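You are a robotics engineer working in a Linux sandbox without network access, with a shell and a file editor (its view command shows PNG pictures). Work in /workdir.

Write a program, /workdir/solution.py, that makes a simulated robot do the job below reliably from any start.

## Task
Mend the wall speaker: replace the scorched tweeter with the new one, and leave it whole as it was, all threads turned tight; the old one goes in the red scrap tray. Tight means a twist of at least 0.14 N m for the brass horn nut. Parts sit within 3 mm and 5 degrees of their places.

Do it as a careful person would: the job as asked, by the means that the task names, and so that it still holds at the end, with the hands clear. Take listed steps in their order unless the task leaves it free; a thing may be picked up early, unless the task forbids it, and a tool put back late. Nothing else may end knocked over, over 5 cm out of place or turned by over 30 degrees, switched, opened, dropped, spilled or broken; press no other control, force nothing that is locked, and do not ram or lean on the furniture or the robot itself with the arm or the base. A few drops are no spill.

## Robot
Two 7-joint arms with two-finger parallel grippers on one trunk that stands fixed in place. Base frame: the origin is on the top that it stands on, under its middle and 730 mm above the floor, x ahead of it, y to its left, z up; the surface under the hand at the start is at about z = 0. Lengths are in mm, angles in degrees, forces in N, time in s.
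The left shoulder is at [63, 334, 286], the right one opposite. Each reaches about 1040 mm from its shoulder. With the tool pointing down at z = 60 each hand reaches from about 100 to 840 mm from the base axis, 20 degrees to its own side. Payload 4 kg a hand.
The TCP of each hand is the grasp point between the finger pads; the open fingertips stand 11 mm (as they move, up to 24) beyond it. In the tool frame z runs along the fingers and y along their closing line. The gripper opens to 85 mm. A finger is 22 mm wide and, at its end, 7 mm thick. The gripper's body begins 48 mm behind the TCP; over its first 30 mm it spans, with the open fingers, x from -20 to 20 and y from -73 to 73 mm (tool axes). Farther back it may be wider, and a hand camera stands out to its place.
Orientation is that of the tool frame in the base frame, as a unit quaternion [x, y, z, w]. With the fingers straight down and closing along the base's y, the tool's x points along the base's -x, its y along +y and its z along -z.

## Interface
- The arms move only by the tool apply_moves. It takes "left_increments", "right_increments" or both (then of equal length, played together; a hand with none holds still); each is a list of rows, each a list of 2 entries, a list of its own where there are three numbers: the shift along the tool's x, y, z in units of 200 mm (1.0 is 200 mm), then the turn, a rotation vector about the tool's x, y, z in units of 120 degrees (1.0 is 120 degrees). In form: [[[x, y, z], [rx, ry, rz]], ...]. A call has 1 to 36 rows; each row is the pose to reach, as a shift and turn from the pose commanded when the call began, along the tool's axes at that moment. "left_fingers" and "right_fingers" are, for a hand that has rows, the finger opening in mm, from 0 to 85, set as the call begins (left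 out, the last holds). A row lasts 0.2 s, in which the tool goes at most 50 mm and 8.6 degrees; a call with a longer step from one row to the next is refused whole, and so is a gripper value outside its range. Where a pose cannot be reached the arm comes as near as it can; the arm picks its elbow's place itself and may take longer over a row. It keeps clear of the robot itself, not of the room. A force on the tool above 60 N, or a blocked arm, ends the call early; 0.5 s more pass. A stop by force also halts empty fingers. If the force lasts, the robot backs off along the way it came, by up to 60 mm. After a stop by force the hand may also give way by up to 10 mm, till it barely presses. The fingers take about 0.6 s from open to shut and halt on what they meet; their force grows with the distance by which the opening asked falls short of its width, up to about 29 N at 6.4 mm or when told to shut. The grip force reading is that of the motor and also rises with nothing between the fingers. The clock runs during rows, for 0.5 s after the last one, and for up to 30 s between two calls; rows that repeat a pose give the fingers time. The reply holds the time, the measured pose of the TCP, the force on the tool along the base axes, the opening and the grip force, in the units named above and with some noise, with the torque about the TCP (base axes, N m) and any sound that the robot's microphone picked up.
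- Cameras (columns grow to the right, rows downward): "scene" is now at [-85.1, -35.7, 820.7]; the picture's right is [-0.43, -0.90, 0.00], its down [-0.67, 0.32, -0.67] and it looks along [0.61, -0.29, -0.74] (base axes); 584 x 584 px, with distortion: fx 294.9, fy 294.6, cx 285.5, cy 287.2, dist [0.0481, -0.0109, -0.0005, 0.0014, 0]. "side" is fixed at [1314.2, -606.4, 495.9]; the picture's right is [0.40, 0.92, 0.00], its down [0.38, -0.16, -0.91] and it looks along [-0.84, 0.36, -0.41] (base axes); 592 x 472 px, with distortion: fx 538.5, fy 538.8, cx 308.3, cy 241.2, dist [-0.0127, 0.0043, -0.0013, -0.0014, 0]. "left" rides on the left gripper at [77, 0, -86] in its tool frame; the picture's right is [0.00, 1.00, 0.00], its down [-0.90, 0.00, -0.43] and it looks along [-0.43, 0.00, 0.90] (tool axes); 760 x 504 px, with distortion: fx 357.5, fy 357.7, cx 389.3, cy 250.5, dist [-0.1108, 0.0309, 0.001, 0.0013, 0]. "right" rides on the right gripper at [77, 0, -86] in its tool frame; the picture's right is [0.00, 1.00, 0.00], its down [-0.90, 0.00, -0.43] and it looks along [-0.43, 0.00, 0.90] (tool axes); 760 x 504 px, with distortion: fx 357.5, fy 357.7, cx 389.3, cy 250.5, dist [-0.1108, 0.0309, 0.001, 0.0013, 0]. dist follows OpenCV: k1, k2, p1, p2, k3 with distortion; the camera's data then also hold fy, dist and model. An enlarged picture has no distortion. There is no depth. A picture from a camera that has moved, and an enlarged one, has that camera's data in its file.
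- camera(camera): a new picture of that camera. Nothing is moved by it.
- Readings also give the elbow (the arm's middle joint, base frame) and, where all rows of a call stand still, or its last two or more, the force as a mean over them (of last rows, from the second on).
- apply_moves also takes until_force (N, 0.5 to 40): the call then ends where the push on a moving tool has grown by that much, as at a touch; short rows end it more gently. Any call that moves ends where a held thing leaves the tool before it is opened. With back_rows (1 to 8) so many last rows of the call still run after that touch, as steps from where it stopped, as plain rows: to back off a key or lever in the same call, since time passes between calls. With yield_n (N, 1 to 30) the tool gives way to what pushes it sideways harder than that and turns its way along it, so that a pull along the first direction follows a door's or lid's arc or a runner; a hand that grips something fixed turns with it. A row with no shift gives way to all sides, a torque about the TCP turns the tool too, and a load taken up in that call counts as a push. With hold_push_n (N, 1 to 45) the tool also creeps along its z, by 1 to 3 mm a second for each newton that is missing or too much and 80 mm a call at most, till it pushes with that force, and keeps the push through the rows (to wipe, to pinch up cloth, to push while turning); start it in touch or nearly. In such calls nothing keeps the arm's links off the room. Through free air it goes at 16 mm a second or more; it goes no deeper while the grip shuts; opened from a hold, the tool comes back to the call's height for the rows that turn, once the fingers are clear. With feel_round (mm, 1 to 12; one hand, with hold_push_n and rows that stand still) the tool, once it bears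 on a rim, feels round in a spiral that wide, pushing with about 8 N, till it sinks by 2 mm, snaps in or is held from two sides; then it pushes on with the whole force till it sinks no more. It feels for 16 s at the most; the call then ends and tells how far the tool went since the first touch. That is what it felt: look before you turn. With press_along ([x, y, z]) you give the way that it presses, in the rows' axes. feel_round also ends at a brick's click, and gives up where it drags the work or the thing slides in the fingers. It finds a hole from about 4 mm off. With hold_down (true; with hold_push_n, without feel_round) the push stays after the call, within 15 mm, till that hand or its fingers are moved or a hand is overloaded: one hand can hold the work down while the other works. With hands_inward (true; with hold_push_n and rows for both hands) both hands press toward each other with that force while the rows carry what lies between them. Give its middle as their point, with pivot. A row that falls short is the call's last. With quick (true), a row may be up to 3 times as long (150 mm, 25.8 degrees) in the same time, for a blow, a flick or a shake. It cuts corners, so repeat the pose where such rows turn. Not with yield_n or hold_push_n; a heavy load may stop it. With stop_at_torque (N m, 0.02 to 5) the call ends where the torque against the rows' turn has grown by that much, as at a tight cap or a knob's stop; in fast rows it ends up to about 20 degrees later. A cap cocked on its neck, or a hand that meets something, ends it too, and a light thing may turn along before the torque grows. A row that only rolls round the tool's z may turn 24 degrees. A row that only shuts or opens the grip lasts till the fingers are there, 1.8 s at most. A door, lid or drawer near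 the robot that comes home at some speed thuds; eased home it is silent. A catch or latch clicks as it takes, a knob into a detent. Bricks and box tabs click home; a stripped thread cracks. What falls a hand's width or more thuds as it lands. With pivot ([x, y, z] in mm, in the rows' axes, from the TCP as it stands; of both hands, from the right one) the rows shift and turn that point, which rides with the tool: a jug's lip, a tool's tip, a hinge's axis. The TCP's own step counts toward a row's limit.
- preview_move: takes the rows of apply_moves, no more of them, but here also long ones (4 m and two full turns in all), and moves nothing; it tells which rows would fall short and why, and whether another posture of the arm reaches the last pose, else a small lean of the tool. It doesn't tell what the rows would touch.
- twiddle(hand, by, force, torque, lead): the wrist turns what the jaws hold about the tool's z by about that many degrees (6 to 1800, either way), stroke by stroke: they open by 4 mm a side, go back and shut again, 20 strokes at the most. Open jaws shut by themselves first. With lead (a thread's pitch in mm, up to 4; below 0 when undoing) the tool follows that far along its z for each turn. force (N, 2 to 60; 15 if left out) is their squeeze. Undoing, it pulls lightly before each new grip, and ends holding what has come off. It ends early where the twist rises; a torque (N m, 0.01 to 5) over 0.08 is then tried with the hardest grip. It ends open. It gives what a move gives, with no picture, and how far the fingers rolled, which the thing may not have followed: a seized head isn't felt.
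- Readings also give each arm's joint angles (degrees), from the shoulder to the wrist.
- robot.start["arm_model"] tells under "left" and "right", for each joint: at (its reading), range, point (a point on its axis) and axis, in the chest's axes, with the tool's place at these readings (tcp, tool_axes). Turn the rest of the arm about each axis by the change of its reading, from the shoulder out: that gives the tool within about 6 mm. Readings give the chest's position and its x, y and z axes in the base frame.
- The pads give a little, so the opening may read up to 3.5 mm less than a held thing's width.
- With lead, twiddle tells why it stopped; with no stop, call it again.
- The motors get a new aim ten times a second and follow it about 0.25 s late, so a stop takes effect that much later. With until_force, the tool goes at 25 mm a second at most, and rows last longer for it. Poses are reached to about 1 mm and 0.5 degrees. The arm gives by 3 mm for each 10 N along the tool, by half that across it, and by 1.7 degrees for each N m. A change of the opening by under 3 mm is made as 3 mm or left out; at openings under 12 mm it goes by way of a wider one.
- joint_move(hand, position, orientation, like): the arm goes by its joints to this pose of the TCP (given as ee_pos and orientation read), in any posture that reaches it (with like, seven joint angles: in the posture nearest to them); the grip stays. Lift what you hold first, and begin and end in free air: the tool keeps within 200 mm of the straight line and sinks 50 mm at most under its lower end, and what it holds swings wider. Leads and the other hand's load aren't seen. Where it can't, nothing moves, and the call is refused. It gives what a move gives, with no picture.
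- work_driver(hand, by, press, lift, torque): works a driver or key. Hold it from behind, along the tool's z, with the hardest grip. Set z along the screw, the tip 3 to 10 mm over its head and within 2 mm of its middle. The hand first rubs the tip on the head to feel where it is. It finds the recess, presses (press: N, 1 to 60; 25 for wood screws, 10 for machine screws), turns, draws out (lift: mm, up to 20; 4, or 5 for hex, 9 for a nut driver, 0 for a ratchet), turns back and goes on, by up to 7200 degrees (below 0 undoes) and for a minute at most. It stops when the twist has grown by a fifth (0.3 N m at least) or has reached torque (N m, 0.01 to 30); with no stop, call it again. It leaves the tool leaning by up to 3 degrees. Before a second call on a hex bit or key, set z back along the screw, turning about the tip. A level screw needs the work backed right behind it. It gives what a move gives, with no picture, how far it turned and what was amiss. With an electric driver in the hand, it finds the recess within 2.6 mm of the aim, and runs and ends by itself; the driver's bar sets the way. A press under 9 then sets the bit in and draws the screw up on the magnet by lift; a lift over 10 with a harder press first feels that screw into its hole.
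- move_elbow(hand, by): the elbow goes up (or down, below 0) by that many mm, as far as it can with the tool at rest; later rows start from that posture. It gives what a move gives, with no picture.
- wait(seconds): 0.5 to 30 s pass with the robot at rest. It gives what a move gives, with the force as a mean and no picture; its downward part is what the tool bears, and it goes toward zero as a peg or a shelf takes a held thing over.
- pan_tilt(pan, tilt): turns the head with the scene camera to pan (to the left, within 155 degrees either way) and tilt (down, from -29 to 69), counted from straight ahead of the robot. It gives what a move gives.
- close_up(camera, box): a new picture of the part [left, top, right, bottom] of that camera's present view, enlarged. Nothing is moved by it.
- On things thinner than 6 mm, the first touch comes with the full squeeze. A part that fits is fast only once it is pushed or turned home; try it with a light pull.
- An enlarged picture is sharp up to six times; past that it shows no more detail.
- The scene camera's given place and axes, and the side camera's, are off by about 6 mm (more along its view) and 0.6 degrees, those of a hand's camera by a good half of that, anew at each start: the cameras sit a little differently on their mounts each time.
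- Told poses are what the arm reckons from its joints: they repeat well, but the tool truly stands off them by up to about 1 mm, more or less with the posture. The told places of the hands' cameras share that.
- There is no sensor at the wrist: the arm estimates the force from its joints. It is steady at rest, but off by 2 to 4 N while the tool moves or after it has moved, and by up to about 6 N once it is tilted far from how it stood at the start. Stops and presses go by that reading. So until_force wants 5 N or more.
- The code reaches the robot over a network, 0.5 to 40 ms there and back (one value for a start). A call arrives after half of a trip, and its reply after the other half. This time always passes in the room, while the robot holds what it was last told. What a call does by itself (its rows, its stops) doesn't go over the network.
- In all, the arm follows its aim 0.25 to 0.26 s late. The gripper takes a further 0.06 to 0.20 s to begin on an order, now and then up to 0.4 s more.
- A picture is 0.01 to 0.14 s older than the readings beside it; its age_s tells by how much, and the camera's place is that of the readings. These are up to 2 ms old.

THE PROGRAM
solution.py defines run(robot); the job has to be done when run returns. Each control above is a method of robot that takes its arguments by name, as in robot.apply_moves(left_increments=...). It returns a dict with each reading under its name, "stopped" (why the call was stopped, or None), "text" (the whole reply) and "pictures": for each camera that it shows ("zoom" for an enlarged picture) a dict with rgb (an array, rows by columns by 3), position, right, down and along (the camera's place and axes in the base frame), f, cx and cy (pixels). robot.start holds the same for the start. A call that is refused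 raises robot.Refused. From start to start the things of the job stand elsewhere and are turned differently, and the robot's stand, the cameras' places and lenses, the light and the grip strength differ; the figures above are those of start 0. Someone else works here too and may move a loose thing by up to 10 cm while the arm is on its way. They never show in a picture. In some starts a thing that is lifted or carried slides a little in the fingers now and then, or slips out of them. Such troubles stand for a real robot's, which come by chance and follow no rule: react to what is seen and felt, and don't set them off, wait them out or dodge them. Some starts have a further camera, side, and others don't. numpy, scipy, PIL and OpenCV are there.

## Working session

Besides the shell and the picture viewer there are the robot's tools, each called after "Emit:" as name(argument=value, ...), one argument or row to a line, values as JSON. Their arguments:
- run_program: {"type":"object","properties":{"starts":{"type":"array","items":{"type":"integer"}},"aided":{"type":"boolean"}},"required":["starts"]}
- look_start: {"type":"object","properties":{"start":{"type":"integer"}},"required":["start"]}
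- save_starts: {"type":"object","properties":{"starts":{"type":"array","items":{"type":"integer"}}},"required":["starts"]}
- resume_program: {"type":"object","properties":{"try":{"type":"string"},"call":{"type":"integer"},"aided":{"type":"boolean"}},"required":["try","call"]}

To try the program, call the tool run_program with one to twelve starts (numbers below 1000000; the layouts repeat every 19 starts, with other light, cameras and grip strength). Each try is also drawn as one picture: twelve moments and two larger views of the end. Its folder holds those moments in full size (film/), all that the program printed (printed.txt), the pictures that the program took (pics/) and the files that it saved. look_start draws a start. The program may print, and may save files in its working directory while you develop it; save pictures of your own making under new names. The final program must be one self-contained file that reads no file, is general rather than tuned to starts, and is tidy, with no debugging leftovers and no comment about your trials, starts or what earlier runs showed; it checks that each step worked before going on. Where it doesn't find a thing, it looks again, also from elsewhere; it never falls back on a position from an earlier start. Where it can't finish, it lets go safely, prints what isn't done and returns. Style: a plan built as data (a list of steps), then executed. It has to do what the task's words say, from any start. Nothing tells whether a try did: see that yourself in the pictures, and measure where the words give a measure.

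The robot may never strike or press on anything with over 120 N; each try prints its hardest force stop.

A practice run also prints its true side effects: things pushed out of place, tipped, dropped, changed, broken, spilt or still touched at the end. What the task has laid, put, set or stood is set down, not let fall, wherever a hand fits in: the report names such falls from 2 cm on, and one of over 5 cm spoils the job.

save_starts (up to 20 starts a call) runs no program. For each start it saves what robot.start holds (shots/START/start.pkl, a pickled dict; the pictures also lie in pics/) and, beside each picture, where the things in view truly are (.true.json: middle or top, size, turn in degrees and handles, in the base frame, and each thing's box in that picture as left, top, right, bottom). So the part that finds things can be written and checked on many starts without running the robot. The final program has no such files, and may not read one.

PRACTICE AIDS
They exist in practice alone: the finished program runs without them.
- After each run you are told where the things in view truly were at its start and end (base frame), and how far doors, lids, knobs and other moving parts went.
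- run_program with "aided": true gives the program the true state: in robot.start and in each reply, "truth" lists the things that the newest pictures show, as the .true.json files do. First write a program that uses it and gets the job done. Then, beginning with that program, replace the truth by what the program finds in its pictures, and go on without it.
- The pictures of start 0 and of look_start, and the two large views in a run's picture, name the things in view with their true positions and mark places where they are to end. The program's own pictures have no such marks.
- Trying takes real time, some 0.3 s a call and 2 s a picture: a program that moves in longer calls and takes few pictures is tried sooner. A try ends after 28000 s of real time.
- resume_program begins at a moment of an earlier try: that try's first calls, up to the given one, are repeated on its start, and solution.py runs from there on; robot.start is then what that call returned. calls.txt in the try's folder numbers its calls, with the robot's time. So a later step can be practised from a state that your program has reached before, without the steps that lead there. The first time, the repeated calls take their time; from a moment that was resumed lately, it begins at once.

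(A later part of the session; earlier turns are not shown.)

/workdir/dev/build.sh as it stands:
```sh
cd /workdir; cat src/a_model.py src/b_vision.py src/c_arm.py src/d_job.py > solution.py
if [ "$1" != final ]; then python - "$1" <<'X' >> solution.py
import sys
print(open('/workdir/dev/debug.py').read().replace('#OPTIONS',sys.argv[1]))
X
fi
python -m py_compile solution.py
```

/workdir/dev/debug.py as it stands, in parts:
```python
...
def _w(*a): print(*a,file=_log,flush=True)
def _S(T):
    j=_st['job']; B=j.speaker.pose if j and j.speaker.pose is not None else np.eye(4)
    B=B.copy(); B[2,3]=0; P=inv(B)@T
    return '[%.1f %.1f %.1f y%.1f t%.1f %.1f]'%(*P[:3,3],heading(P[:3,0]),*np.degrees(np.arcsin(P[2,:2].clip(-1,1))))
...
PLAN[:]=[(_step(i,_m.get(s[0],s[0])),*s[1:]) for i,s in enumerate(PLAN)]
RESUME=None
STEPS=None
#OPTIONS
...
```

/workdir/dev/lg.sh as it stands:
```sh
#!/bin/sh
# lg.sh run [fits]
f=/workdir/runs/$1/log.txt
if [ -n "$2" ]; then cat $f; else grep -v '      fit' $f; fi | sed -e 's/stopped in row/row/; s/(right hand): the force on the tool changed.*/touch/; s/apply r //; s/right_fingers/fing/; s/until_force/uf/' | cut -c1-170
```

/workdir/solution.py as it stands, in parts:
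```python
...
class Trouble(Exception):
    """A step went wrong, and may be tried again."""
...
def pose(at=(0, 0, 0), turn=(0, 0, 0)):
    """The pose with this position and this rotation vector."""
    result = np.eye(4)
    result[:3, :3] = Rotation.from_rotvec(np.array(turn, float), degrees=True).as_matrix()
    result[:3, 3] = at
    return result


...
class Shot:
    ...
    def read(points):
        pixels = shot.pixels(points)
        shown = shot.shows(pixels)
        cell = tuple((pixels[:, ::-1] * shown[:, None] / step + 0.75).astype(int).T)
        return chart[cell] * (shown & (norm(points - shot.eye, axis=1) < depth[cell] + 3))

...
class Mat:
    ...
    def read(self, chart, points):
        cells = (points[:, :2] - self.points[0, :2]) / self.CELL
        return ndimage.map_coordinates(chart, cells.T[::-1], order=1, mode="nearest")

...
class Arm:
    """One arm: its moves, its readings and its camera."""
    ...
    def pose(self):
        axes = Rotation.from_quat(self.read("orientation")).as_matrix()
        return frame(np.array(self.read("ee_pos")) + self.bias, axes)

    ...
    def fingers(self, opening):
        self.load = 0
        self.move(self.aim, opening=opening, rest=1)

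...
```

```bash
cd /workdir && cat > /tmp/e.py <<'X'
s=open('dev/debug.py').read()
s=s.replace("RESUME=None\n","""_follow=Arm.follow
def _followw(self,path,**k):
    j=_st['job']
    if DROP and j and j.held and self.load and 'until_force' not in k and len(path)>3 and len(path)!=9 and _st.get('drops',0)<MAXDROP and _st['i'] in DROPSTEPS and _st.get('dropped')!=_st['i']:
        if 'rng' not in _st: _st['rng']=np.random.default_rng(int(self.robot.start['pictures']['scene']['rgb'].sum())+SEED)
        if _st['rng'].random()<DROP*min(len(path),16):
            n=int(_st['rng'].integers(1,len(path)-1)); _follow(self,path[:n],**k); self.load=0; _st['drops']=_st.get('drops',0)+1; _st['dropped']=_st['i']
            _w('## PRACTICE DROP',j.held,_S(self.pose@j.grip)); print('practice drop',j.held,_S(self.pose@j.grip))
            _follow(self,path[n:n+2],right_fingers=self.opening+8.); self.fingers(0)
            raise Trouble('practice drop')
    return _follow(self,path,**k)
Arm.follow=_followw
DROP=0; MAXDROP=3; SEED=0; DROPSTEPS=range(20)
RESUME=None
""")
open('dev/debug.py','w').write(s)
X
python /tmp/e.py && sh dev/build.sh "DROP=0.009" && cp solution.py dev/v031.py
```

```text
(no output)
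```

Emit:
run_program(
  starts=[100,101,102,103,104,105,106,107,108,109,110,111],
)

```text
start 100: the program ran to its end; ended at 1411 s after 440 calls; force stops 0; side effects: none; picture: runs/031_start100/film.png
truly, at the start (base frame, mm): new tweeter middle [754.0, -341.0, 29.0], turned -160.0 degrees; tweeter spacer ring middle [615.0, -406.0, 88.0], turned 135.0 degrees; horn plate middle [615.0, -406.0, 90.0], turned 135.0 degrees; brass horn nut middle [649.0, -372.0, 110.0], turned 135.0 degrees; brass horn nut middle [581.0, -440.0, 110.0], turned 135.0 degrees; tweeter guard middle [615.0, -406.0, 98.0], turned 135.0 degrees; scorched tweeter middle [615.0, -406.0, 73.0], turned 135.0 degrees; horn scrap top [408.0, -271.0, 14.0], turned 135.0 degrees; speaker leaflet middle [466.0, -595.0, 173.0], turned 135.0 degrees; red scrap tray middle [408.0, -271.0, 25.0], turned 135.0 degrees; repair work board middle [581.0, -479.0, 20.0], turned 135.0 degrees
truly, at the end (base frame, mm): new tweeter middle [615.0, -406.0, 73.0], turned -146.0 degrees; tweeter spacer ring middle [614.0, -406.0, 88.0], turned 135.0 degrees; horn plate middle [614.0, -408.0, 90.0], turned 135.0 degrees; brass horn nut middle [648.0, -372.0, 110.0], turned 68.0 degrees; brass horn nut middle [580.0, -440.0, 110.0], turned 12.0 degrees; tweeter guard middle [614.0, -406.0, 98.0], turned 135.0 degrees; scorched tweeter middle [410.0, -268.0, 33.0], turned 135.0 degrees; horn scrap top [408.0, -271.0, 14.0], turned 135.0 degrees; wall speaker middle [662.0, -454.0, 61.0], turned 135.0 degrees; speaker leaflet middle [466.0, -595.0, 173.0], turned 135.0 degrees; repair work board middle [581.0, -479.0, 20.0], turned 135.0 degrees; red scrap tray middle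 [408.0, -271.0, 25.0], turned 135.0 degrees; clip microphone box middle [444.0, 484.0, 16.0], turned 49.0 degrees
bring near new tweeter: the part has slipped from the fingers
practice drop second nut [123.2 45.6 48.8 y0.1 t0.2 -0.2]
lay aside second nut: practice drop
practice drop spacer ring [144.5 -22.8 66.6 y0.4 t-0.3 0.5]
lay aside spacer ring: practice drop
The speaker is mended.
real s 1013

start 101: the program ran to its end; ended at 978 s after 312 calls; force stops 0; side effects: horn burnt was dropped, not set down; picture: runs/031_start101/film.png
truly, at the start (base frame, mm): new tweeter middle [926.0, -561.0, 29.0], turned 151.0 degrees; tweeter spacer ring middle [614.0, -407.0, 88.0], turned 135.0 degrees; horn plate middle [614.0, -407.0, 90.0], turned 135.0 degrees; brass horn nut middle [648.0, -373.0, 110.0], turned 135.0 degrees; brass horn nut middle [581.0, -441.0, 110.0], turned 135.0 degrees; tweeter guard middle [614.0, -407.0, 98.0], turned 135.0 degrees; scorched tweeter middle [614.0, -407.0, 73.0], turned 135.0 degrees; horn scrap top [408.0, -271.0, 14.0], turned 135.0 degrees; speaker leaflet middle [465.0, -595.0, 173.0], turned 135.0 degrees; repair work board middle [581.0, -479.0, 20.0], turned 135.0 degrees; red scrap tray middle [408.0, -271.0, 25.0], turned 135.0 degrees; wall speaker middle [663.0, -455.0, 61.0], turned 135.0 degrees
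truly, at the end (base frame, mm): new tweeter middle [677.0, -267.0, 29.0], turned 81.0 degrees; tweeter spacer ring middle [531.0, -287.0, 16.0], turned 135.0 degrees; horn plate middle [552.0, -183.0, 30.0], turned 135.0 degrees; brass horn nut middle [711.0, -338.0, 22.0], turned 92.0 degrees; brass horn nut middle [474.0, -378.0, 22.0], turned 38.0 degrees; tweeter guard middle [468.0, -119.0, 47.0], turned 135.0 degrees; scorched tweeter middle [515.0, -348.0, 36.0], turned 16.0 degrees; horn scrap top [408.0, -271.0, 14.0], turned 135.0 degrees; speaker leaflet middle [465.0, -595.0, 173.0], turned 135.0 degrees; repair work board middle [581.0, -479.0, 20.0], turned 135.0 degrees; red scrap tray middle [408.0, -271.0, 25.0], turned 135.0 degrees; clip microphone box middle [444.0, 484.0, 16.0], turned 49.0 degrees
practice drop new tweeter [54.0 -144.1 51.2 y-120.2 t-0.1 -0.3]
bring near new tweeter: practice drop
practice drop old tweeter [150.4 29.1 123.4 y0.1 t-0.1 0.0]
scrap old tweeter: practice drop
scrap old tweeter: the hand did not arrive: stopped in row 2 (right hand): the arm was blocked; the commanded pose is now the measured one
scrap old tweeter: the hand did not arrive: stopped in row 3 (right hand): the arm was blocked; the commanded pose is now the measured one
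scrap old tweeter: the hand did not arrive: stopped in row 4 (right hand): the arm was blocked; the commanded pose is now the measured one
scrap old tweeter: the hand did not arrive: stopped in row 3 (right hand): the arm was blocked (forearm on something outside); the commanded pose is now the measured one
Not done: scrap old tweeter; fit part new tweeter; fit part spacer ring; fit part horn plate; screw on first nut; screw on second nut; fit part guard; withdraw
real s 703

start 102: the program ran to its end; ended at 252 s after 105 calls; force stops 0; side effects: none; picture: runs/031_start102/film.png
truly, at the start (base frame, mm): new tweeter middle [926.0, -563.0, 29.0], turned 63.0 degrees; tweeter spacer ring middle [615.0, -406.0, 88.0], turned 135.0 degrees; horn plate middle [615.0, -406.0, 90.0], turned 135.0 degrees; brass horn nut middle [649.0, -372.0, 110.0], turned 135.0 degrees; brass horn nut middle [581.0, -440.0, 110.0], turned 135.0 degrees; tweeter guard middle [615.0, -406.0, 98.0], turned 135.0 degrees; scorched tweeter middle [615.0, -406.0, 73.0], turned 135.0 degrees; horn scrap top [408.0, -271.0, 14.0], turned 135.0 degrees; speaker leaflet middle [466.0, -595.0, 173.0], turned 135.0 degrees; repair work board middle [581.0, -479.0, 20.0], turned 135.0 degrees; red scrap tray middle [408.0, -271.0, 25.0], turned 135.0 degrees; wall speaker middle [663.0, -454.0, 61.0], turned 135.0 degrees
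truly, at the end (base frame, mm): new tweeter middle [1003.0, -559.0, 29.0], turned 121.0 degrees; tweeter spacer ring middle [615.0, -406.0, 88.0], turned 135.0 degrees; horn plate middle [615.0, -406.0, 90.0], turned 135.0 degrees; brass horn nut middle [649.0, -372.0, 110.0], turned 135.0 degrees; brass horn nut middle [581.0, -440.0, 110.0], turned 135.0 degrees; tweeter guard middle [615.0, -406.0, 98.0], turned 135.0 degrees; scorched tweeter middle [615.0, -406.0, 73.0], turned 135.0 degrees; horn scrap top [408.0, -271.0, 14.0], turned 135.0 degrees; wall speaker middle [663.0, -454.0, 61.0], turned 135.0 degrees; repair work board middle [581.0, -479.0, 20.0], turned 135.0 degrees; speaker leaflet middle [466.0, -595.0, 173.0], turned 135.0 degrees; clip microphone box middle [444.0, 484.0, 16.0], turned 49.0 degrees
practice drop new tweeter [-330.4 -110.4 82.4 y-45.0 t-0.0 0.2]
bring near new tweeter: practice drop
bring near new tweeter: the hand cannot get at the new tweeter
bring near new tweeter: the hand cannot get at the new tweeter
bring near new tweeter: the hand cannot get at the new tweeter
bring near new tweeter: the hand cannot get at the new tweeter
Not done: bring near new tweeter; lay aside guard; lay aside first nut; lay aside second nut; lay aside horn plate; lay aside spacer ring; scrap old tweeter; fit part new tweeter; fit part spacer ring; fit part horn plate; screw on first nut; screw on second nut; fit part guard; withdraw
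real s 261

start 103: the program ran to its end; ended at 792 s after 278 calls; force stops 0; side effects: none; picture: runs/031_start103/film.png
truly, at the start (base frame, mm): new tweeter middle [780.0, -658.0, 29.0], turned 15.0 degrees; tweeter spacer ring middle [615.0, -406.0, 88.0], turned 135.0 degrees; horn plate middle [615.0, -406.0, 90.0], turned 135.0 degrees; brass horn nut middle [649.0, -372.0, 110.0], turned 135.0 degrees; brass horn nut middle [581.0, -440.0, 110.0], turned 135.0 degrees; tweeter guard middle [615.0, -406.0, 98.0], turned 135.0 degrees; scorched tweeter middle [615.0, -406.0, 73.0], turned 135.0 degrees; horn scrap top [408.0, -271.0, 14.0], turned 135.0 degrees; speaker leaflet middle [466.0, -595.0, 173.0], turned 135.0 degrees; repair work board middle [581.0, -479.0, 20.0], turned 135.0 degrees; wall speaker middle [663.0, -454.0, 61.0], turned 135.0 degrees; red scrap tray middle [408.0, -271.0, 25.0], turned 135.0 degrees
truly, at the end (base frame, mm): new tweeter middle [780.0, -690.0, 35.0], turned 3.0 degrees; tweeter spacer ring middle [615.0, -406.0, 88.0], turned 135.0 degrees; horn plate middle [615.0, -406.0, 90.0], turned 135.0 degrees; brass horn nut middle [649.0, -372.0, 110.0], turned 135.0 degrees; brass horn nut middle [581.0, -440.0, 110.0], turned 135.0 degrees; tweeter guard middle [615.0, -406.0, 98.0], turned 135.0 degrees; scorched tweeter middle [615.0, -406.0, 73.0], turned 135.0 degrees; horn scrap top [408.0, -271.0, 14.0], turned 135.0 degrees; wall speaker middle [663.0, -454.0, 61.0], turned 135.0 degrees; speaker leaflet middle [466.0, -595.0, 173.0], turned 135.0 degrees; repair work board middle [581.0, -479.0, 20.0], turned 135.0 degrees; clip microphone box middle [444.0, 484.0,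 16.0], turned 49.0 degrees
practice drop new tweeter [-293.9 59.9 39.8 y-44.8 t0.0 0.3]
bring near new tweeter: practice drop
bring near new tweeter: the hand does not get round the new tweeter
bring near new tweeter: the hand does not get round the new tweeter
bring near new tweeter: the hand does not get round the new tweeter
bring near new tweeter: the hand does not get round the new tweeter
Not done: bring near new tweeter; lay aside guard; lay aside first nut; lay aside second nut; lay aside horn plate; lay aside spacer ring; scrap old tweeter; fit part new tweeter; fit part spacer ring; fit part horn plate; screw on first nut; screw on second nut; fit part guard; withdraw
real s 749

start 104: the program ran to its end; ended at 1399 s after 444 calls; force stops 0; side effects: none; picture: runs/031_start104/film.png
truly, at the start (base frame, mm): new tweeter middle [834.0, -658.0, 29.0], turned -59.0 degrees; tweeter spacer ring middle [615.0, -406.0, 88.0], turned 135.0 degrees; horn plate middle [615.0, -406.0, 90.0], turned 135.0 degrees; brass horn nut middle [649.0, -372.0, 110.0], turned 135.0 degrees; brass horn nut middle [581.0, -440.0, 110.0], turned 135.0 degrees; tweeter guard middle [615.0, -406.0, 98.0], turned 135.0 degrees; scorched tweeter middle [615.0, -406.0, 73.0], turned 135.0 degrees; horn scrap top [408.0, -271.0, 14.0], turned 135.0 degrees; speaker leaflet middle [466.0, -595.0, 173.0], turned 135.0 degrees; repair work board middle [581.0, -479.0, 20.0], turned 135.0 degrees; red scrap tray middle [408.0, -271.0, 25.0], turned 135.0 degrees; wall speaker middle [663.0, -454.0, 61.0], turned 135.0 degrees
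truly, at the end (base frame, mm): new tweeter middle [614.0, -406.0, 73.0], turned -119.0 degrees; tweeter spacer ring middle [614.0, -406.0, 88.0], turned 135.0 degrees; horn plate middle [614.0, -405.0, 90.0], turned 135.0 degrees; brass horn nut middle [648.0, -372.0, 110.0], turned 12.0 degrees; brass horn nut middle [580.0, -440.0, 110.0], turned 142.0 degrees; tweeter guard middle [614.0, -406.0, 98.0], turned 135.0 degrees; scorched tweeter middle [409.0, -270.0, 33.0], turned 135.0 degrees; horn scrap top [408.0, -271.0, 14.0], turned 135.0 degrees; wall speaker middle [662.0, -454.0, 61.0], turned 135.0 degrees; speaker leaflet middle [466.0, -595.0, 173.0], turned 135.0 degrees; repair work board middle [581.0, -479.0, 20.0], turned 135.0 degrees; red scrap tray middle [408.0, -271.0, 25.0], turned 135.0 degrees; clip microphone box middle [444.0, 484.0, 16.0], turned 49.0 degrees
bring near new tweeter: the hand did not arrive: out of reach
bring near new tweeter: the hand did not arrive: out of reach
practice drop first nut [-19.4 -118.4 86.9 y0.3 t0.1 -0.1]
lay aside first nut: practice drop
practice drop second nut [35.0 45.5 130.0 y0.0 t0.3 -0.3]
lay aside second nut: practice drop
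practice drop spacer ring [-0.1 0.2 114.2 y0.0 t-0.0 -0.0]
fit part spacer ring: practice drop
The speaker is mended.
real s 935

start 105: the program ran to its end; ended at 130 s after 49 calls; force stops 0; side effects: none; picture: runs/031_start105/film.png
truly, at the start (base frame, mm): new tweeter middle [837.0, -633.0, 29.0], turned -57.0 degrees; tweeter spacer ring middle [615.0, -406.0, 88.0], turned 135.0 degrees; horn plate middle [615.0, -406.0, 90.0], turned 135.0 degrees; brass horn nut middle [649.0, -372.0, 110.0], turned 135.0 degrees; brass horn nut middle [581.0, -440.0, 110.0], turned 135.0 degrees; tweeter guard middle [615.0, -406.0, 98.0], turned 135.0 degrees; scorched tweeter middle [615.0, -406.0, 73.0], turned 135.0 degrees; horn scrap top [408.0, -271.0, 14.0], turned 135.0 degrees; speaker leaflet middle [466.0, -595.0, 173.0], turned 135.0 degrees; repair work board middle [581.0, -479.0, 20.0], turned 135.0 degrees; red scrap tray middle [408.0, -271.0, 25.0], turned 135.0 degrees; wall speaker middle [663.0, -454.0, 61.0], turned 135.0 degrees
truly, at the end (base frame, mm): new tweeter middle [833.0, -629.0, 29.0], turned -61.0 degrees; tweeter spacer ring middle [615.0, -406.0, 88.0], turned 135.0 degrees; horn plate middle [615.0, -406.0, 90.0], turned 135.0 degrees; brass horn nut middle [649.0, -372.0, 110.0], turned 135.0 degrees; brass horn nut middle [581.0, -440.0, 110.0], turned 135.0 degrees; tweeter guard middle [615.0, -406.0, 98.0], turned 135.0 degrees; scorched tweeter middle [615.0, -406.0, 73.0], turned 135.0 degrees; horn scrap top [408.0, -271.0, 14.0], turned 135.0 degrees; wall speaker middle [663.0, -454.0, 61.0], turned 135.0 degrees; speaker leaflet middle [466.0, -595.0, 173.0], turned 135.0 degrees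; repair work board middle [581.0, -479.0, 20.0], turned 135.0 degrees; clip microphone box middle [444.0, 484.0, 16.0], turned 49.0 degrees
bring near new tweeter: the hand did not arrive: out of reach
bring near new tweeter: the hand did not arrive: out of reach
bring near new tweeter: the hand did not arrive: out of reach
bring near new tweeter: it found no way there; nothing moved
bring near new tweeter: it found no way there; nothing moved
Not done: bring near new tweeter; lay aside guard; lay aside first nut; lay aside second nut; lay aside horn plate; lay aside spacer ring; scrap old tweeter; fit part new tweeter; fit part spacer ring; fit part horn plate; screw on first nut; screw on second nut; fit part guard; withdraw
real s 113

start 106: the program ran to its end; ended at 1463 s after 428 calls; force stops 0; side effects: none; picture: runs/031_start106/film.png
truly, at the start (base frame, mm): new tweeter middle [784.0, -691.0, 29.0], turned 115.0 degrees; tweeter spacer ring middle [650.0, -442.0, 88.0], turned 135.0 degrees; horn plate middle [650.0, -442.0, 90.0], turned 135.0 degrees; brass horn nut middle [684.0, -408.0, 110.0], turned 135.0 degrees; brass horn nut middle [616.0, -476.0, 110.0], turned 135.0 degrees; tweeter guard middle [650.0, -442.0, 98.0], turned 135.0 degrees; scorched tweeter middle [650.0, -442.0, 73.0], turned 135.0 degrees; horn scrap top [443.0, -306.0, 14.0], turned 135.0 degrees; speaker leaflet middle [501.0, -630.0, 173.0], turned 135.0 degrees; repair work board middle [617.0, -515.0, 20.0], turned 135.0 degrees; red scrap tray middle [443.0, -306.0, 25.0], turned 135.0 degrees
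truly, at the end (base frame, mm): new tweeter middle [650.0, -442.0, 73.0], turned 55.0 degrees; tweeter spacer ring middle [650.0, -441.0, 88.0], turned 75.0 degrees; horn plate middle [651.0, -442.0, 90.0], turned 135.0 degrees; brass horn nut middle [683.0, -408.0, 110.0], turned 20.0 degrees; brass horn nut middle [616.0, -476.0, 110.0], turned 111.0 degrees; tweeter guard middle [650.0, -442.0, 98.0], turned 135.0 degrees; scorched tweeter middle [445.0, -305.0, 33.0], turned 135.0 degrees; horn scrap top [444.0, -306.0, 14.0], turned 135.0 degrees; wall speaker middle [698.0, -490.0, 61.0], turned 135.0 degrees; speaker leaflet middle [501.0, -630.0, 173.0], turned 135.0 degrees; repair work board middle [617.0, -515.0, 20.0], turned 135.0 degrees; red scrap tray middle [444.0, -306.0, 25.0], turned 135.0 degrees; clip microphone box middle [479.0, 448.0, 16.0], turned 49.0 degrees; direct box middle [409.0, 505.0, 18.0], turned 42.0 degrees
practice drop first nut [0.1 -47.9 115.4 y-0.2 t0.0 -0.0]
screw on first nut: practice drop
The speaker is mended.
real s 953

start 107: the program ran to its end; ended at 1073 s after 412 calls; force stops 0; side effects: none; picture: runs/031_start107/film.png
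truly, at the start (base frame, mm): new tweeter middle [800.0, -575.0, 29.0], turned 91.0 degrees; tweeter spacer ring middle [615.0, -406.0, 88.0], turned 135.0 degrees; horn plate middle [615.0, -406.0, 90.0], turned 135.0 degrees; brass horn nut middle [649.0, -372.0, 110.0], turned 135.0 degrees; brass horn nut middle [581.0, -440.0, 110.0], turned 135.0 degrees; tweeter guard middle [615.0, -406.0, 98.0], turned 135.0 degrees; scorched tweeter middle [615.0, -406.0, 73.0], turned 135.0 degrees; horn scrap top [408.0, -271.0, 14.0], turned 135.0 degrees; speaker leaflet middle [466.0, -595.0, 173.0], turned 135.0 degrees; red scrap tray middle [408.0, -271.0, 25.0], turned 135.0 degrees; repair work board middle [581.0, -479.0, 20.0], turned 135.0 degrees; wall speaker middle [663.0, -454.0, 61.0], turned 135.0 degrees
truly, at the end (base frame, mm): new tweeter middle [614.0, -407.0, 73.0], turned 59.0 degrees; tweeter spacer ring middle [615.0, -406.0, 88.0], turned -29.0 degrees; horn plate middle [615.0, -406.0, 90.0], turned 135.0 degrees; brass horn nut middle [717.0, -371.0, 20.0], turned 54.0 degrees; brass horn nut middle [494.0, -359.0, 22.0], turned 91.0 degrees; tweeter guard middle [468.0, -120.0, 47.0], turned 135.0 degrees; scorched tweeter middle [409.0, -270.0, 33.0], turned 135.0 degrees; horn scrap top [408.0, -271.0, 14.0], turned 135.0 degrees; wall speaker middle [662.0, -454.0, 61.0], turned 135.0 degrees; repair work board middle [581.0, -479.0, 20.0], turned 135.0 degrees; speaker leaflet middle [466.0, -595.0, 173.0], turned 135.0 degrees; red scrap tray middle [408.0, -271.0, 25.0], turned 135.0 degrees; clip microphone box middle [444.0, 484.0, 16.0], turned 49.0 degrees
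practice drop new tweeter [0.4 0.5 84.1 y0.0 t-0.2 0.0]
fit part new tweeter: practice drop
practice drop spacer ring [153.0 -24.9 74.2 y0.0 t0.1 0.1]
fit part spacer ring: practice drop
practice drop first nut [-5.0 -65.1 131.2 y0.1 t0.1 -0.2]
screw on first nut: practice drop
screw on first nut: the hand cannot get at the first nut
screw on first nut: the hand cannot get at the first nut
screw on first nut: the hand cannot get at the first nut
screw on first nut: the hand cannot get at the first nut
Not done: screw on first nut; screw on second nut; fit part guard; withdraw
real s 748

start 108: the simulator could not run this start; take another

start 109: the program ran to its end; ended at 1530 s after 508 calls; force stops 0; side effects: none; picture: runs/031_start109/film.png
truly, at the start (base frame, mm): new tweeter middle [887.0, -576.0, 29.0], turned 135.0 degrees; tweeter spacer ring middle [614.0, -407.0, 88.0], turned 135.0 degrees; horn plate middle [614.0, -407.0, 90.0], turned 135.0 degrees; brass horn nut middle [648.0, -373.0, 110.0], turned 135.0 degrees; brass horn nut middle [581.0, -441.0, 110.0], turned 135.0 degrees; tweeter guard middle [614.0, -407.0, 98.0], turned 135.0 degrees; scorched tweeter middle [614.0, -407.0, 73.0], turned 135.0 degrees; horn scrap top [408.0, -271.0, 14.0], turned 135.0 degrees; speaker leaflet middle [465.0, -595.0, 173.0], turned 135.0 degrees; repair work board middle [581.0, -479.0, 20.0], turned 135.0 degrees; red scrap tray middle [408.0, -271.0, 25.0], turned 135.0 degrees; wall speaker middle [663.0, -455.0, 61.0], turned 135.0 degrees
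truly, at the end (base frame, mm): new tweeter middle [614.0, -407.0, 73.0], turned -52.0 degrees; tweeter spacer ring middle [614.0, -407.0, 88.0], turned 172.0 degrees; horn plate middle [614.0, -406.0, 90.0], turned 135.0 degrees; brass horn nut middle [648.0, -373.0, 110.0], turned 67.0 degrees; brass horn nut middle [580.0, -441.0, 110.0], turned 15.0 degrees; tweeter guard middle [614.0, -407.0, 98.0], turned 135.0 degrees; scorched tweeter middle [409.0, -269.0, 33.0], turned 137.0 degrees; horn scrap top [408.0, -271.0, 14.0], turned 135.0 degrees; wall speaker middle [662.0, -455.0, 61.0], turned 135.0 degrees; speaker leaflet middle [466.0, -595.0, 173.0], turned 135.0 degrees; repair work board middle [581.0, -479.0, 20.0], turned 135.0 degrees; red scrap tray middle [408.0, -271.0, 25.0], turned 135.0 degrees; clip microphone box middle [444.0, 484.0, 16.0], turned 49.0 degrees
bring near new tweeter: the part has slipped from the fingers
bring near new tweeter: the hand did not arrive: out of reach
bring near new tweeter: the hand did not arrive: out of reach
practice drop new tweeter [54.9 -143.7 106.3 y-119.8 t-0.0 -0.2]
bring near new tweeter: practice drop
practice drop old tweeter [18.8 4.4 95.7 y0.0 t-0.1 -0.0]
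scrap old tweeter: practice drop
practice drop horn plate [0.2 0.5 115.4 y0.2 t-0.2 0.2]
fit part horn plate: practice drop
The speaker is mended.
real s 1092

start 110: the program ran to its end; ended at 124 s after 52 calls; force stops 0; side effects: none; picture: runs/031_start110/film.png
truly, at the start (base frame, mm): new tweeter middle [874.0, -676.0, 29.0], turned -164.0 degrees; tweeter spacer ring middle [615.0, -406.0, 88.0], turned 135.0 degrees; horn plate middle [615.0, -406.0, 90.0], turned 135.0 degrees; brass horn nut middle [649.0, -372.0, 110.0], turned 135.0 degrees; brass horn nut middle [581.0, -440.0, 110.0], turned 135.0 degrees; tweeter guard middle [615.0, -406.0, 98.0], turned 135.0 degrees; scorched tweeter middle [615.0, -406.0, 73.0], turned 135.0 degrees; horn scrap top [408.0, -271.0, 14.0], turned 135.0 degrees; speaker leaflet middle [463.0, -598.0, 173.0], turned 136.0 degrees; repair work board middle [581.0, -479.0, 20.0], turned 135.0 degrees; wall speaker middle [663.0, -454.0, 61.0], turned 135.0 degrees; red scrap tray middle [408.0, -271.0, 25.0], turned 135.0 degrees
truly, at the end (base frame, mm): new tweeter middle [875.0, -675.0, 29.0], turned -164.0 degrees; tweeter spacer ring middle [615.0, -406.0, 88.0], turned 135.0 degrees; horn plate middle [615.0, -406.0, 90.0], turned 135.0 degrees; brass horn nut middle [649.0, -372.0, 110.0], turned 135.0 degrees; brass horn nut middle [581.0, -440.0, 110.0], turned 135.0 degrees; tweeter guard middle [615.0, -406.0, 98.0], turned 135.0 degrees; scorched tweeter middle [615.0, -406.0, 73.0], turned 135.0 degrees; horn scrap top [408.0, -271.0, 14.0], turned 135.0 degrees; wall speaker middle [663.0, -454.0, 61.0], turned 135.0 degrees; speaker leaflet middle [463.0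, -598.0, 173.0], turned 136.0 degrees; repair work board middle [581.0, -479.0, 20.0], turned 135.0 degrees; clip microphone box middle [444.0, 484.0, 16.0], turned 49.0 degrees
bring near new tweeter: it found no way there; nothing moved
bring near new tweeter: it found no way there; nothing moved
bring near new tweeter: it found no way there; nothing moved
bring near new tweeter: it found no way there; nothing moved
bring near new tweeter: it found no way there; nothing moved
Not done: bring near new tweeter; lay aside guard; lay aside first nut; lay aside second nut; lay aside horn plate; lay aside spacer ring; scrap old tweeter; fit part new tweeter; fit part spacer ring; fit part horn plate; screw on first nut; screw on second nut; fit part guard; withdraw
real s 108

start 111: the program ran to its end; ended at 1304 s after 385 calls; force stops 0; side effects: none; picture: runs/031_start111/film.png
truly, at the start (base frame, mm): new tweeter middle [786.0, -685.0, 29.0], turned 72.0 degrees; tweeter spacer ring middle [615.0, -406.0, 88.0], turned 135.0 degrees; horn plate middle [615.0, -406.0, 90.0], turned 135.0 degrees; brass horn nut middle [649.0, -372.0, 110.0], turned 135.0 degrees; brass horn nut middle [581.0, -440.0, 110.0], turned 135.0 degrees; tweeter guard middle [615.0, -406.0, 98.0], turned 135.0 degrees; scorched tweeter middle [615.0, -406.0, 73.0], turned 135.0 degrees; horn scrap top [408.0, -271.0, 14.0], turned 135.0 degrees; speaker leaflet middle [466.0, -595.0, 173.0], turned 135.0 degrees; repair work board middle [581.0, -479.0, 20.0], turned 135.0 degrees; wall speaker middle [663.0, -454.0, 61.0], turned 135.0 degrees; red scrap tray middle [408.0, -271.0, 25.0], turned 135.0 degrees
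truly, at the end (base frame, mm): new tweeter middle [615.0, -407.0, 73.0], turned 12.0 degrees; tweeter spacer ring middle [615.0, -406.0, 88.0], turned 45.0 degrees; horn plate middle [615.0, -406.0, 90.0], turned 135.0 degrees; brass horn nut middle [648.0, -372.0, 110.0], turned 14.0 degrees; brass horn nut middle [580.0, -440.0, 110.0], turned 126.0 degrees; tweeter guard middle [614.0, -406.0, 98.0], turned 135.0 degrees; scorched tweeter middle [410.0, -270.0, 33.0], turned 135.0 degrees; horn scrap top [408.0, -271.0, 14.0], turned 135.0 degrees; wall speaker middle [663.0, -454.0, 61.0], turned 135.0 degrees; speaker leaflet middle [466.0, -595.0, 173.0], turned 135.0 degrees; repair work board middle [581.0, -479.0, 20.0], turned 135.0 degrees; red scrap tray middle [408.0, -271.0, 25.0], turned 135.0 degrees; clip microphone box middle [444.0, 484.0, 16.0], turned 49.0 degrees
practice drop spacer ring [0.2 0.0 96.9 y-0.1 t-0.2 -0.0]
fit part spacer ring: practice drop
The speaker is mended.
real s 849
```

```bash
cd /workdir; for s in 105 110; do echo "#### $s"; sh dev/lg.sh 031_start$s | sed -n '/=== step 2/,$p' | grep -v PIC | cut -c1-150 | head -42; done
```

```text
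#### 105
=== step 2 call 19
> bring_near new tweeter
> best_grasp new tweeter
      pinch 0 [-313.4 6.8 43.3 y-135.0 t25.0 0.0] 76 cpu 0.1
> lay_aside new tweeter
> approach new tweeter
> best_grasp new tweeter
      pinch 0 [-313.4 6.8 43.3 y-135.0 t25.0 0.0] 76 cpu 0.0
  c20 t66 [-283.2 36.8 134.1 y-135.2 t25.2 0.0] o76.3 F [0.3, 0.1, -0.3] q3 1 q5 -15 q7 33 {'fing': 76.0}  
  c22 t68 [-303.3 15.8 71.6 y-135.1 t25.0 -0.2] o75.9 F [2.6, 0.8, -1.2] q3 2 q5 -15 q7 32   
  c24 t69 [-304.5 15.6 70.4 y-135.1 t25.0 -0.0] o75.9 F [2.7, 1.6, -1.4] q3 2 q5 -15 q7 32   
  c25 t72 [-313.1 7.0 42.9 y-135.1 t25.0 -0.0] o76.3 F [0.9, 0.8, -0.1] q3 2 q5 -15 q7 31 {'uf': 6}  
> close_on new tweeter
  c27 t74 [-313.0 6.3 43.3 y-135.1 t25.0 -0.2] o51.7 F [0.7, 0.7, -0.1] q3 2 q5 -15 q7 31 {'fing': 0.0}  
     grip [-8.66  0.23 32.67] lean 24.9 seen [-8.83  0.19 32.57]
  c29 t76 [-312.8 6.6 54.4 y-135.1 t25.0 -0.2] o51.7 F [2.2, 2.4, -1.6] q3 2 q5 -15 q7 31 {'uf': 25}  
> free_spot new tweeter
      [54.8 -143.4 10.0 y-120.0 t0.0 0.0] tool [59.9 -146.5 43.3 y149.8 t24.9 -0.2] cpu 2.5
> put
  c30 t81 [-311.4 6.5 212.7 y-135.2 t25.1 0.0] o51.7 F [0.4, 0.2, -2.1] q3 3 q5 -14 q7 24   
!  put Trouble('the hand did not arrive: out of reach')
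!  lay_aside Trouble('the hand did not arrive: out of reach')
!  bring_near Trouble('the hand did not arrive: out of reach')
> recover new tweeter
  c31 t83 wait r [-311.4 6.5 212.9 y-135.2 t25.1 0.0] o51.7 F [0.3, 0.2, -2.1] q3 3 q5 -14 q7 24 {'seconds': 1}  
> free_spot new tweeter
      [54.8 -143.4 10.0 y-120.0 t0.0 0.0] tool [59.9 -146.5 43.3 y149.8 t24.9 -0.2] cpu 2.4
> put
  c32 t86 [-310.3 7.5 223.8 y-135.0 t25.5 0.4] o51.7 F [1.0, 0.8, -2.8] q3 3 q5 -14 q7 24   
!  put Trouble('the hand did not arrive: out of reach')
!  recover Trouble('the hand did not arrive: out of reach')
> recover new tweeter
  c33 t88 wait r [-310.5 7.3 223.8 y-135.0 t25.5 0.4] o51.7 F [0.7, 1.1, -2.5] q3 3 q5 -14 q7 24 {'seconds': 1}  
> free_spot new tweeter
      [54.8 -143.4 10.0 y-120.0 t0.0 0.0] tool [59.9 -146.5 43.3 y149.8 t24.9 -0.2] cpu 2.5
> put
  c34 t92 [-308.6 8.6 237.4 y-135.2 t25.9 0.1] o51.7 F [1.1, 1.3, -2.5] q3 5 q5 -15 q7 24   
!  put Trouble('the hand did not arrive: out of reach')
!  recover Trouble('the hand did not arrive: out of reach')
> recover new tweeter
  c35 t94 wait r [-308.6 8.5 237.4 y-135.2 t25.9 0.1] o51.7 F [1.1, 1.3, -2.5] q3 5 q5 -15 q7 24 {'seconds': 1}  
> free_spot new tweeter
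#### 110
=== step 2 call 19
> bring_near new tweeter
> best_grasp new tweeter
      pinch 0 [-368.0 10.5 41.9 y-150.0 t35.0 0.0] 76 cpu 0.1
> lay_aside new tweeter
> approach new tweeter
> best_grasp new tweeter
      pinch 0 [-368.0 10.5 41.9 y-150.0 t35.0 0.0] 76 cpu 0.1
  c20 t65 [-318.7 39.6 124.2 y-150.0 t35.1 -0.0] o76.4 F [0.0, -0.6, 0.6] q3 5 q5 -19 q7 24 {'fing': 76.0}  
  c22 t67 [-351.6 19.5 68.1 y-150.0 t35.1 -0.0] o76.0 F [0.2, -2.2, 0.2] q3 6 q5 -19 q7 22   
  c24 t68 [-352.5 19.3 66.2 y-150.0 t35.1 -0.0] o76.0 F [-0.1, -0.3, 0.8] q3 6 q5 -19 q7 21   
  c25 t71 [-367.2 10.5 41.6 y-150.0 t35.1 -0.0] o76.0 F [-0.8, -0.2, 0.3] q3 7 q5 -19 q7 20 {'uf': 6}  
> close_on new tweeter
  c27 t73 [-367.0 10.5 41.9 y-149.9 t35.1 0.1] o51.7 F [-0.5, 0.1, 1.2] q3 7 q5 -19 q7 20 {'fing': 0.0}  
     grip [-12.4   -0.07  30.4 ] lean 35.1 seen [-12.76  -0.16  30.5 ]
  c29 t75 [-367.2 10.7 53.7 y-150.0 t35.1 -0.0] o51.7 F [0.3, 1.1, -2.2] q3 7 q5 -19 q7 20 {'uf': 25}  
> free_spot new tweeter
      [54.4 -143.6 10.0 y-120.0 t0.0 0.0] tool [60.8 -147.2 42.0 y150.1 t35.1 0.1] cpu 1.6
> put
  c30 t79 [-367.0 10.4 251.7 y-150.0 t35.1 -0.0] o51.7 F [0.7, -0.7, -1.9] q3 10 q5 -16 q7 11   
  c31 t79 joint r [-367.0 10.4 251.7 y-150.0 t35.1 -0.0] o51.7 F [0.7, -0.7, -1.9] q3 10 q5 -16 q7 11   
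!  put Refused('it found no way there; nothing moved')
!  lay_aside Refused('it found no way there; nothing moved')
!  bring_near Refused('it found no way there; nothing moved')
> recover new tweeter
  c32 t81 wait r [-366.9 10.2 251.3 y-150.0 t35.1 -0.0] o51.7 F [0.3, -1.0, -2.1] q3 10 q5 -16 q7 11 {'seconds': 1}  
> free_spot new tweeter
      [54.4 -143.6 10.0 y-120.0 t0.0 0.0] tool [60.8 -147.2 42.0 y150.1 t35.1 0.1] cpu 1.5
> put
  c33 t83 [-367.3 10.8 252.0 y-150.0 t35.0 -0.0] o51.7 F [-0.8, 0.7, -0.9] q3 10 q5 -16 q7 10   
  c34 t83 joint r [-367.3 10.8 252.0 y-150.0 t35.0 -0.0] o51.7 F [-0.8, 0.7, -0.9] q3 10 q5 -16 q7 10   
!  put Refused('it found no way there; nothing moved')
!  recover Refused('it found no way there; nothing moved')
> recover new tweeter
  c35 t85 wait r [-367.2 10.6 251.9 y-150.0 t35.0 -0.0] o51.7 F [-0.9, 0.6, -1.1] q3 10 q5 -16 q7 10 {'seconds': 1}  
> free_spot new tweeter
      [54.4 -143.6 10.0 y-120.0 t0.0 0.0] tool [60.8 -147.2 42.0 y150.1 t35.1 0.1] cpu 1.6
> put
  c36 t88 [-367.2 10.6 251.9 y-150.0 t35.0 -0.0] o51.7 F [-0.8, 0.7, -1.1] q3 10 q5 -16 q7 10   
  c37 t88 joint r [-367.2 10.6 251.9 y-150.0 t35.0 -0.0] o51.7 F [-0.8, 0.7, -1.1] q3 10 q5 -16 q7 10   
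!  put Refused('it found no way there; nothing moved')
!  recover Refused('it found no way there; nothing moved')
```

```bash
cd /workdir && for s in 101; do echo "#### $s"; sh dev/lg.sh 031_start$s | sed -n '/PRACTICE DROP old/,$p' | grep -v PIC | cut -c1-190 | head -70; done
```

```text
#### 101
## PRACTICE DROP old tweeter [150.4 29.1 123.4 y0.1 t-0.1 0.0]
  c222 t760 [188.3 37.1 169.4 y-90.6 t0.0 0.3] o60.5 F [0.4, 0.6, -1.2] q3 -14 q5 7 q7 32 {'fing': 60.0}  heard: thud
  c223 t761 [187.5 36.4 169.6 y-90.6 t0.0 0.3] o0.0 F [1.0, 0.6, -1.0] q3 -14 q5 7 q7 32 {'fing': 0.0}  
!  scrap Trouble('practice drop')
> recover old tweeter
  c224 t763 wait r [187.5 36.4 169.6 y-90.6 t0.0 0.3] o0.0 F [0.9, 0.6, -0.9] q3 -14 q5 7 q7 32 {'seconds': 1}  
> let_go
  c225 t764 [187.5 36.4 169.6 y-90.6 t0.0 0.3] o14.1 F [1.1, 0.6, -1.1] q3 -14 q5 7 q7 32 {'fing': 14.0}  
  c226 t765 [187.5 37.2 199.9 y-90.6 t0.0 0.3] o14.1 F [0.4, 1.5, -1.0] q3 -15 q5 6 q7 33   
  c227 t767 [188.0 37.1 245.2 y-90.6 t0.0 0.3] o14.1 F [0.2, 0.9, 1.2] q3 -15 q5 5 q7 35   
  c228 t769 [-0.3 0.4 288.9 y-90.1 t0.0 -0.1] o85.3 F [-0.6, 1.1, -0.8] q3 -11 q5 6 q7 48 {'fing': 85.0}  
=== step 8 call 229
> scrap old tweeter
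> approach old tweeter
> search old tweeter
  c230 t770 [117.3 37.3 249.9 y-90.1 t0.1 0.0] o85.3 F [0.5, 1.0, 1.1] q3 -13 q5 5 q7 42 {'fing': 85.0}  
  c232 t772 [257.5 37.6 250.3 y-90.1 t0.1 0.0] o85.3 F [0.6, 1.4, 0.4] q3 -18 q5 3 q7 28 {'fing': 85.0}  
  c234 t791 [13.8 17.8 170.4 y-90.1 t-0.0 -0.3] o85.3 F [0.2, 2.1, 1.9] q3 -11 q5 7 q7 47 {'fing': 85.0}  
  c236 t793 [154.2 17.9 171.5 y-89.9 t-0.0 -0.3] o85.3 F [0.9, 0.1, -1.4] q3 -13 q5 6 q7 36 {'fing': 85.0}  
      found [83.4 18.8 27.5 y111.9 t5.5 -6.2] tilt 172 low 7.8 cpu 25.1
> best_grasp old tweeter
      pinch 0 [84.6 18.3 36.5 y-179.6 t7.9 2.8] 76 cpu 0.2
  c238 t803 [153.7 18.4 210.5 y-90.1 t0.1 -0.2] o85.3 F [0.7, 0.7, 0.3] q3 -13 q5 5 q7 37   
  c239 t808 joint r [98.5 14.0 210.3 y-179.5 t7.8 2.7] o85.3 F [0.2, 3.3, 0.0] q3 1 q5 8 q7 -51   
  c240 t810 [99.1 13.7 135.6 y-179.5 t7.8 2.7] o76.4 F [-0.1, 0.9, -0.8] q3 2 q5 8 q7 -52 {'fing': 76.0}  
  c242 t811 [88.8 16.6 68.2 y-179.5 t8.2 2.2] o76.4 F [0.9, 2.0, 0.4] q3 3 q5 9 q7 -53   
  c244 t812 [89.0 16.8 66.2 y-179.7 t8.5 1.1] o76.4 F [0.0, 1.6, 0.4] q3 3 q5 8 q7 -52   
  c245 t816 [84.7 17.8 36.3 y-179.7 t8.5 1.1] o76.4 F [0.7, 2.5, 1.1] q3 2 q5 10 q7 -54 {'uf': 6}  
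> close_on old tweeter
  c247 t818 [84.6 17.5 36.7 y-179.7 t8.5 1.1] o51.7 F [0.3, 2.5, 1.1] q3 2 q5 10 q7 -54 {'fing': 0.0}  
     grip [ 0.18 -0.1  -9.6 ] lean 179.7 seen [ 0.58 -0.05 -9.01]
  c249 t820 [84.7 18.0 48.2 y-179.7 t8.4 1.1] o51.7 F [-0.4, 0.7, -2.1] q3 2 q5 10 q7 -53 {'uf': 25}  
> lay_aside old tweeter
> free_spot old tweeter
      [113.0 -85.1 48.0 y120.0 t0.0 0.0] tool [112.9 -85.2 38.4 y29.9 t0.2 -0.3] cpu 0.9
> put
  c250 t824 [84.7 17.8 241.9 y-179.7 t8.5 1.1] o51.7 F [-1.0, 2.9, -0.4] q3 0 q5 7 q7 -48   
  c251 t835 joint r [113.0 -85.3 241.5 y29.7 t0.3 -0.3] o51.7 F [1.8, 2.0, -2.3] q3 -2 q5 1 q7 156   
  c252 t838 [113.1 -85.0 60.6 y29.6 t0.3 -0.3] o51.7 F [2.2, 0.3, -1.2] q3 -2 q5 2 q7 155   
> check_grip
     grip [ 0.18 -0.1  -9.6 ] lean 179.7 seen [ 0.58 -0.05 -9.01]
  c254 t838 [112.8 -85.2 53.1 y29.6 t0.3 -0.3] o51.7 F [1.3, 0.7, -3.0] q3 -2 q5 3 q7 155   
  c255 t841 [112.8 -85.2 36.6 y29.6 t0.3 -0.3] o51.7 F [1.6, 0.8, 2.3] q3 -3 q5 3 q7 155 {'uf': 5} STOP row 9 touch
  c256 t842 [113.0 -85.2 36.6 y29.6 t0.3 -0.3] o51.7 F [2.3, 1.0, 3.1] q3 -3 q5 3 q7 155 {'uf': 5} STOP row 3 touch
> let_go
  c257 t843 [113.0 -85.2 36.5 y30.1 t0.3 -0.3] o66.4 F [2.4, 0.8, 2.6] q3 -3 q5 3 q7 155 {'fing': 66.0}  
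  c258 t844 [112.9 -85.7 66.9 y30.1 t0.2 -0.1] o66.4 F [2.4, 0.9, 0.3] q3 -3 q5 3 q7 155   
  c259 t846 [113.2 -85.7 111.5 y30.1 t0.3 -0.3] o66.4 F [0.3, 0.7, 1.0] q3 -4 q5 3 q7 155   
> search old tweeter
  c260 t847 [112.6 -85.4 210.5 y30.1 t0.3 -0.2] o66.4 F [0.1, 1.8, 1.8] q3 -4 q5 2 q7 156   
  c261 t853 joint r [43.5 -85.3 250.4 y-90.0 t0.1 -0.2] o66.4 F [1.3, -0.5, 0.2] q3 1 q5 -1 q7 44   
  c262 t854 [43.5 -85.3 250.4 y-90.0 t0.1 -0.2] o85.3 F [1.3, -0.4, 0.0] q3 1 q5 -1 q7 44 {'fing': 85.0}  
  c264 t856 [183.0 -85.1 250.1 y-89.9 t0.2 -0.2] o85.3 F [1.3, 0.9, -0.2] q3 0 q5 0 q7 32 {'fing': 85.0}  
  c266 t868 [42.6 -85.3 165.4 y-90.0 t0.0 -0.1] o85.3 F [1.4, 1.7, 0.7] q3 0 q5 0 q7 44 {'fing': 85.0}  
  c268 t869 [182.5 -84.6 165.8 y-90.0 t0.0 -0.1] o85.3 F [0.8, 1.7, 0.5] q3 0 q5 0 q7 32 {'fing': 85.0}  
      found [112.9 -84.8 29.1 y-156.5 t-0.7 0.8] tilt 179 low 10.0 cpu 19.7
> approach old tweeter
> best_grasp old tweeter
      pinch 0 [116.3 -90.9 35.9 y-59.4 t-35.7 -0.8] 76 cpu 0.2
  c270 t882 [145.3 -141.8 119.7 y-59.5 t-35.6 -0.5] o85.3 F [-0.7, 1.5, 0.6] q3 4 q5 22 q7 47   
  c271 t883 [145.0 -141.8 116.7 y-59.5 t-35.7 -0.6] o76.4 F [-0.5, 0.3, 1.5] q3 4 q5 22 q7 47 {'fing': 76.0}  
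  c273 t885 [125.6 -107.0 61.9 y-59.5 t-35.6 -0.5] o76.4 F [0.9, 3.3, 0.2] q3 4 q5 23 q7 44   
  c275 t886 [124.6 -105.3 60.2 y-59.5 t-35.6 -0.5] o76.4 F [-0.7, 3.2, -0.4] q3 4 q5 23 q7 44   
  c276 t889 [116.3 -89.8 36.1 y-59.5 t-35.7 -0.6] o76.4 F [0.7, 1.2, -0.4] q3 5 q5 23 q7 44 {'uf': 6}  
> close_on old tweeter
  c278 t891 [116.3 -89.7 36.1 y-59.5 t-35.7 -0.6] o51.7 F [1.0, 1.2, -0.4] q3 5 q5 23 q7 44 {'fing': 0.0}  
     grip [-12.55  -0.22  -5.9 ] lean 145.4 seen [-12.55  -0.22  -5.9 ]
  c280 t895 [115.5 -89.8 47.7 y-59.5 t-35.6 -0.5] o51.7 F [-0.3, 1.5, -1.8] q3 5 q5 23 q7 44 {'uf': 25}  
> free_spot old tweeter
      [129.6 18.6 35.8 y-120.0 t0.0 90.0] tool [119.4 24.7 42.8 y150.2 t55.4 0.1] cpu 0.8
```

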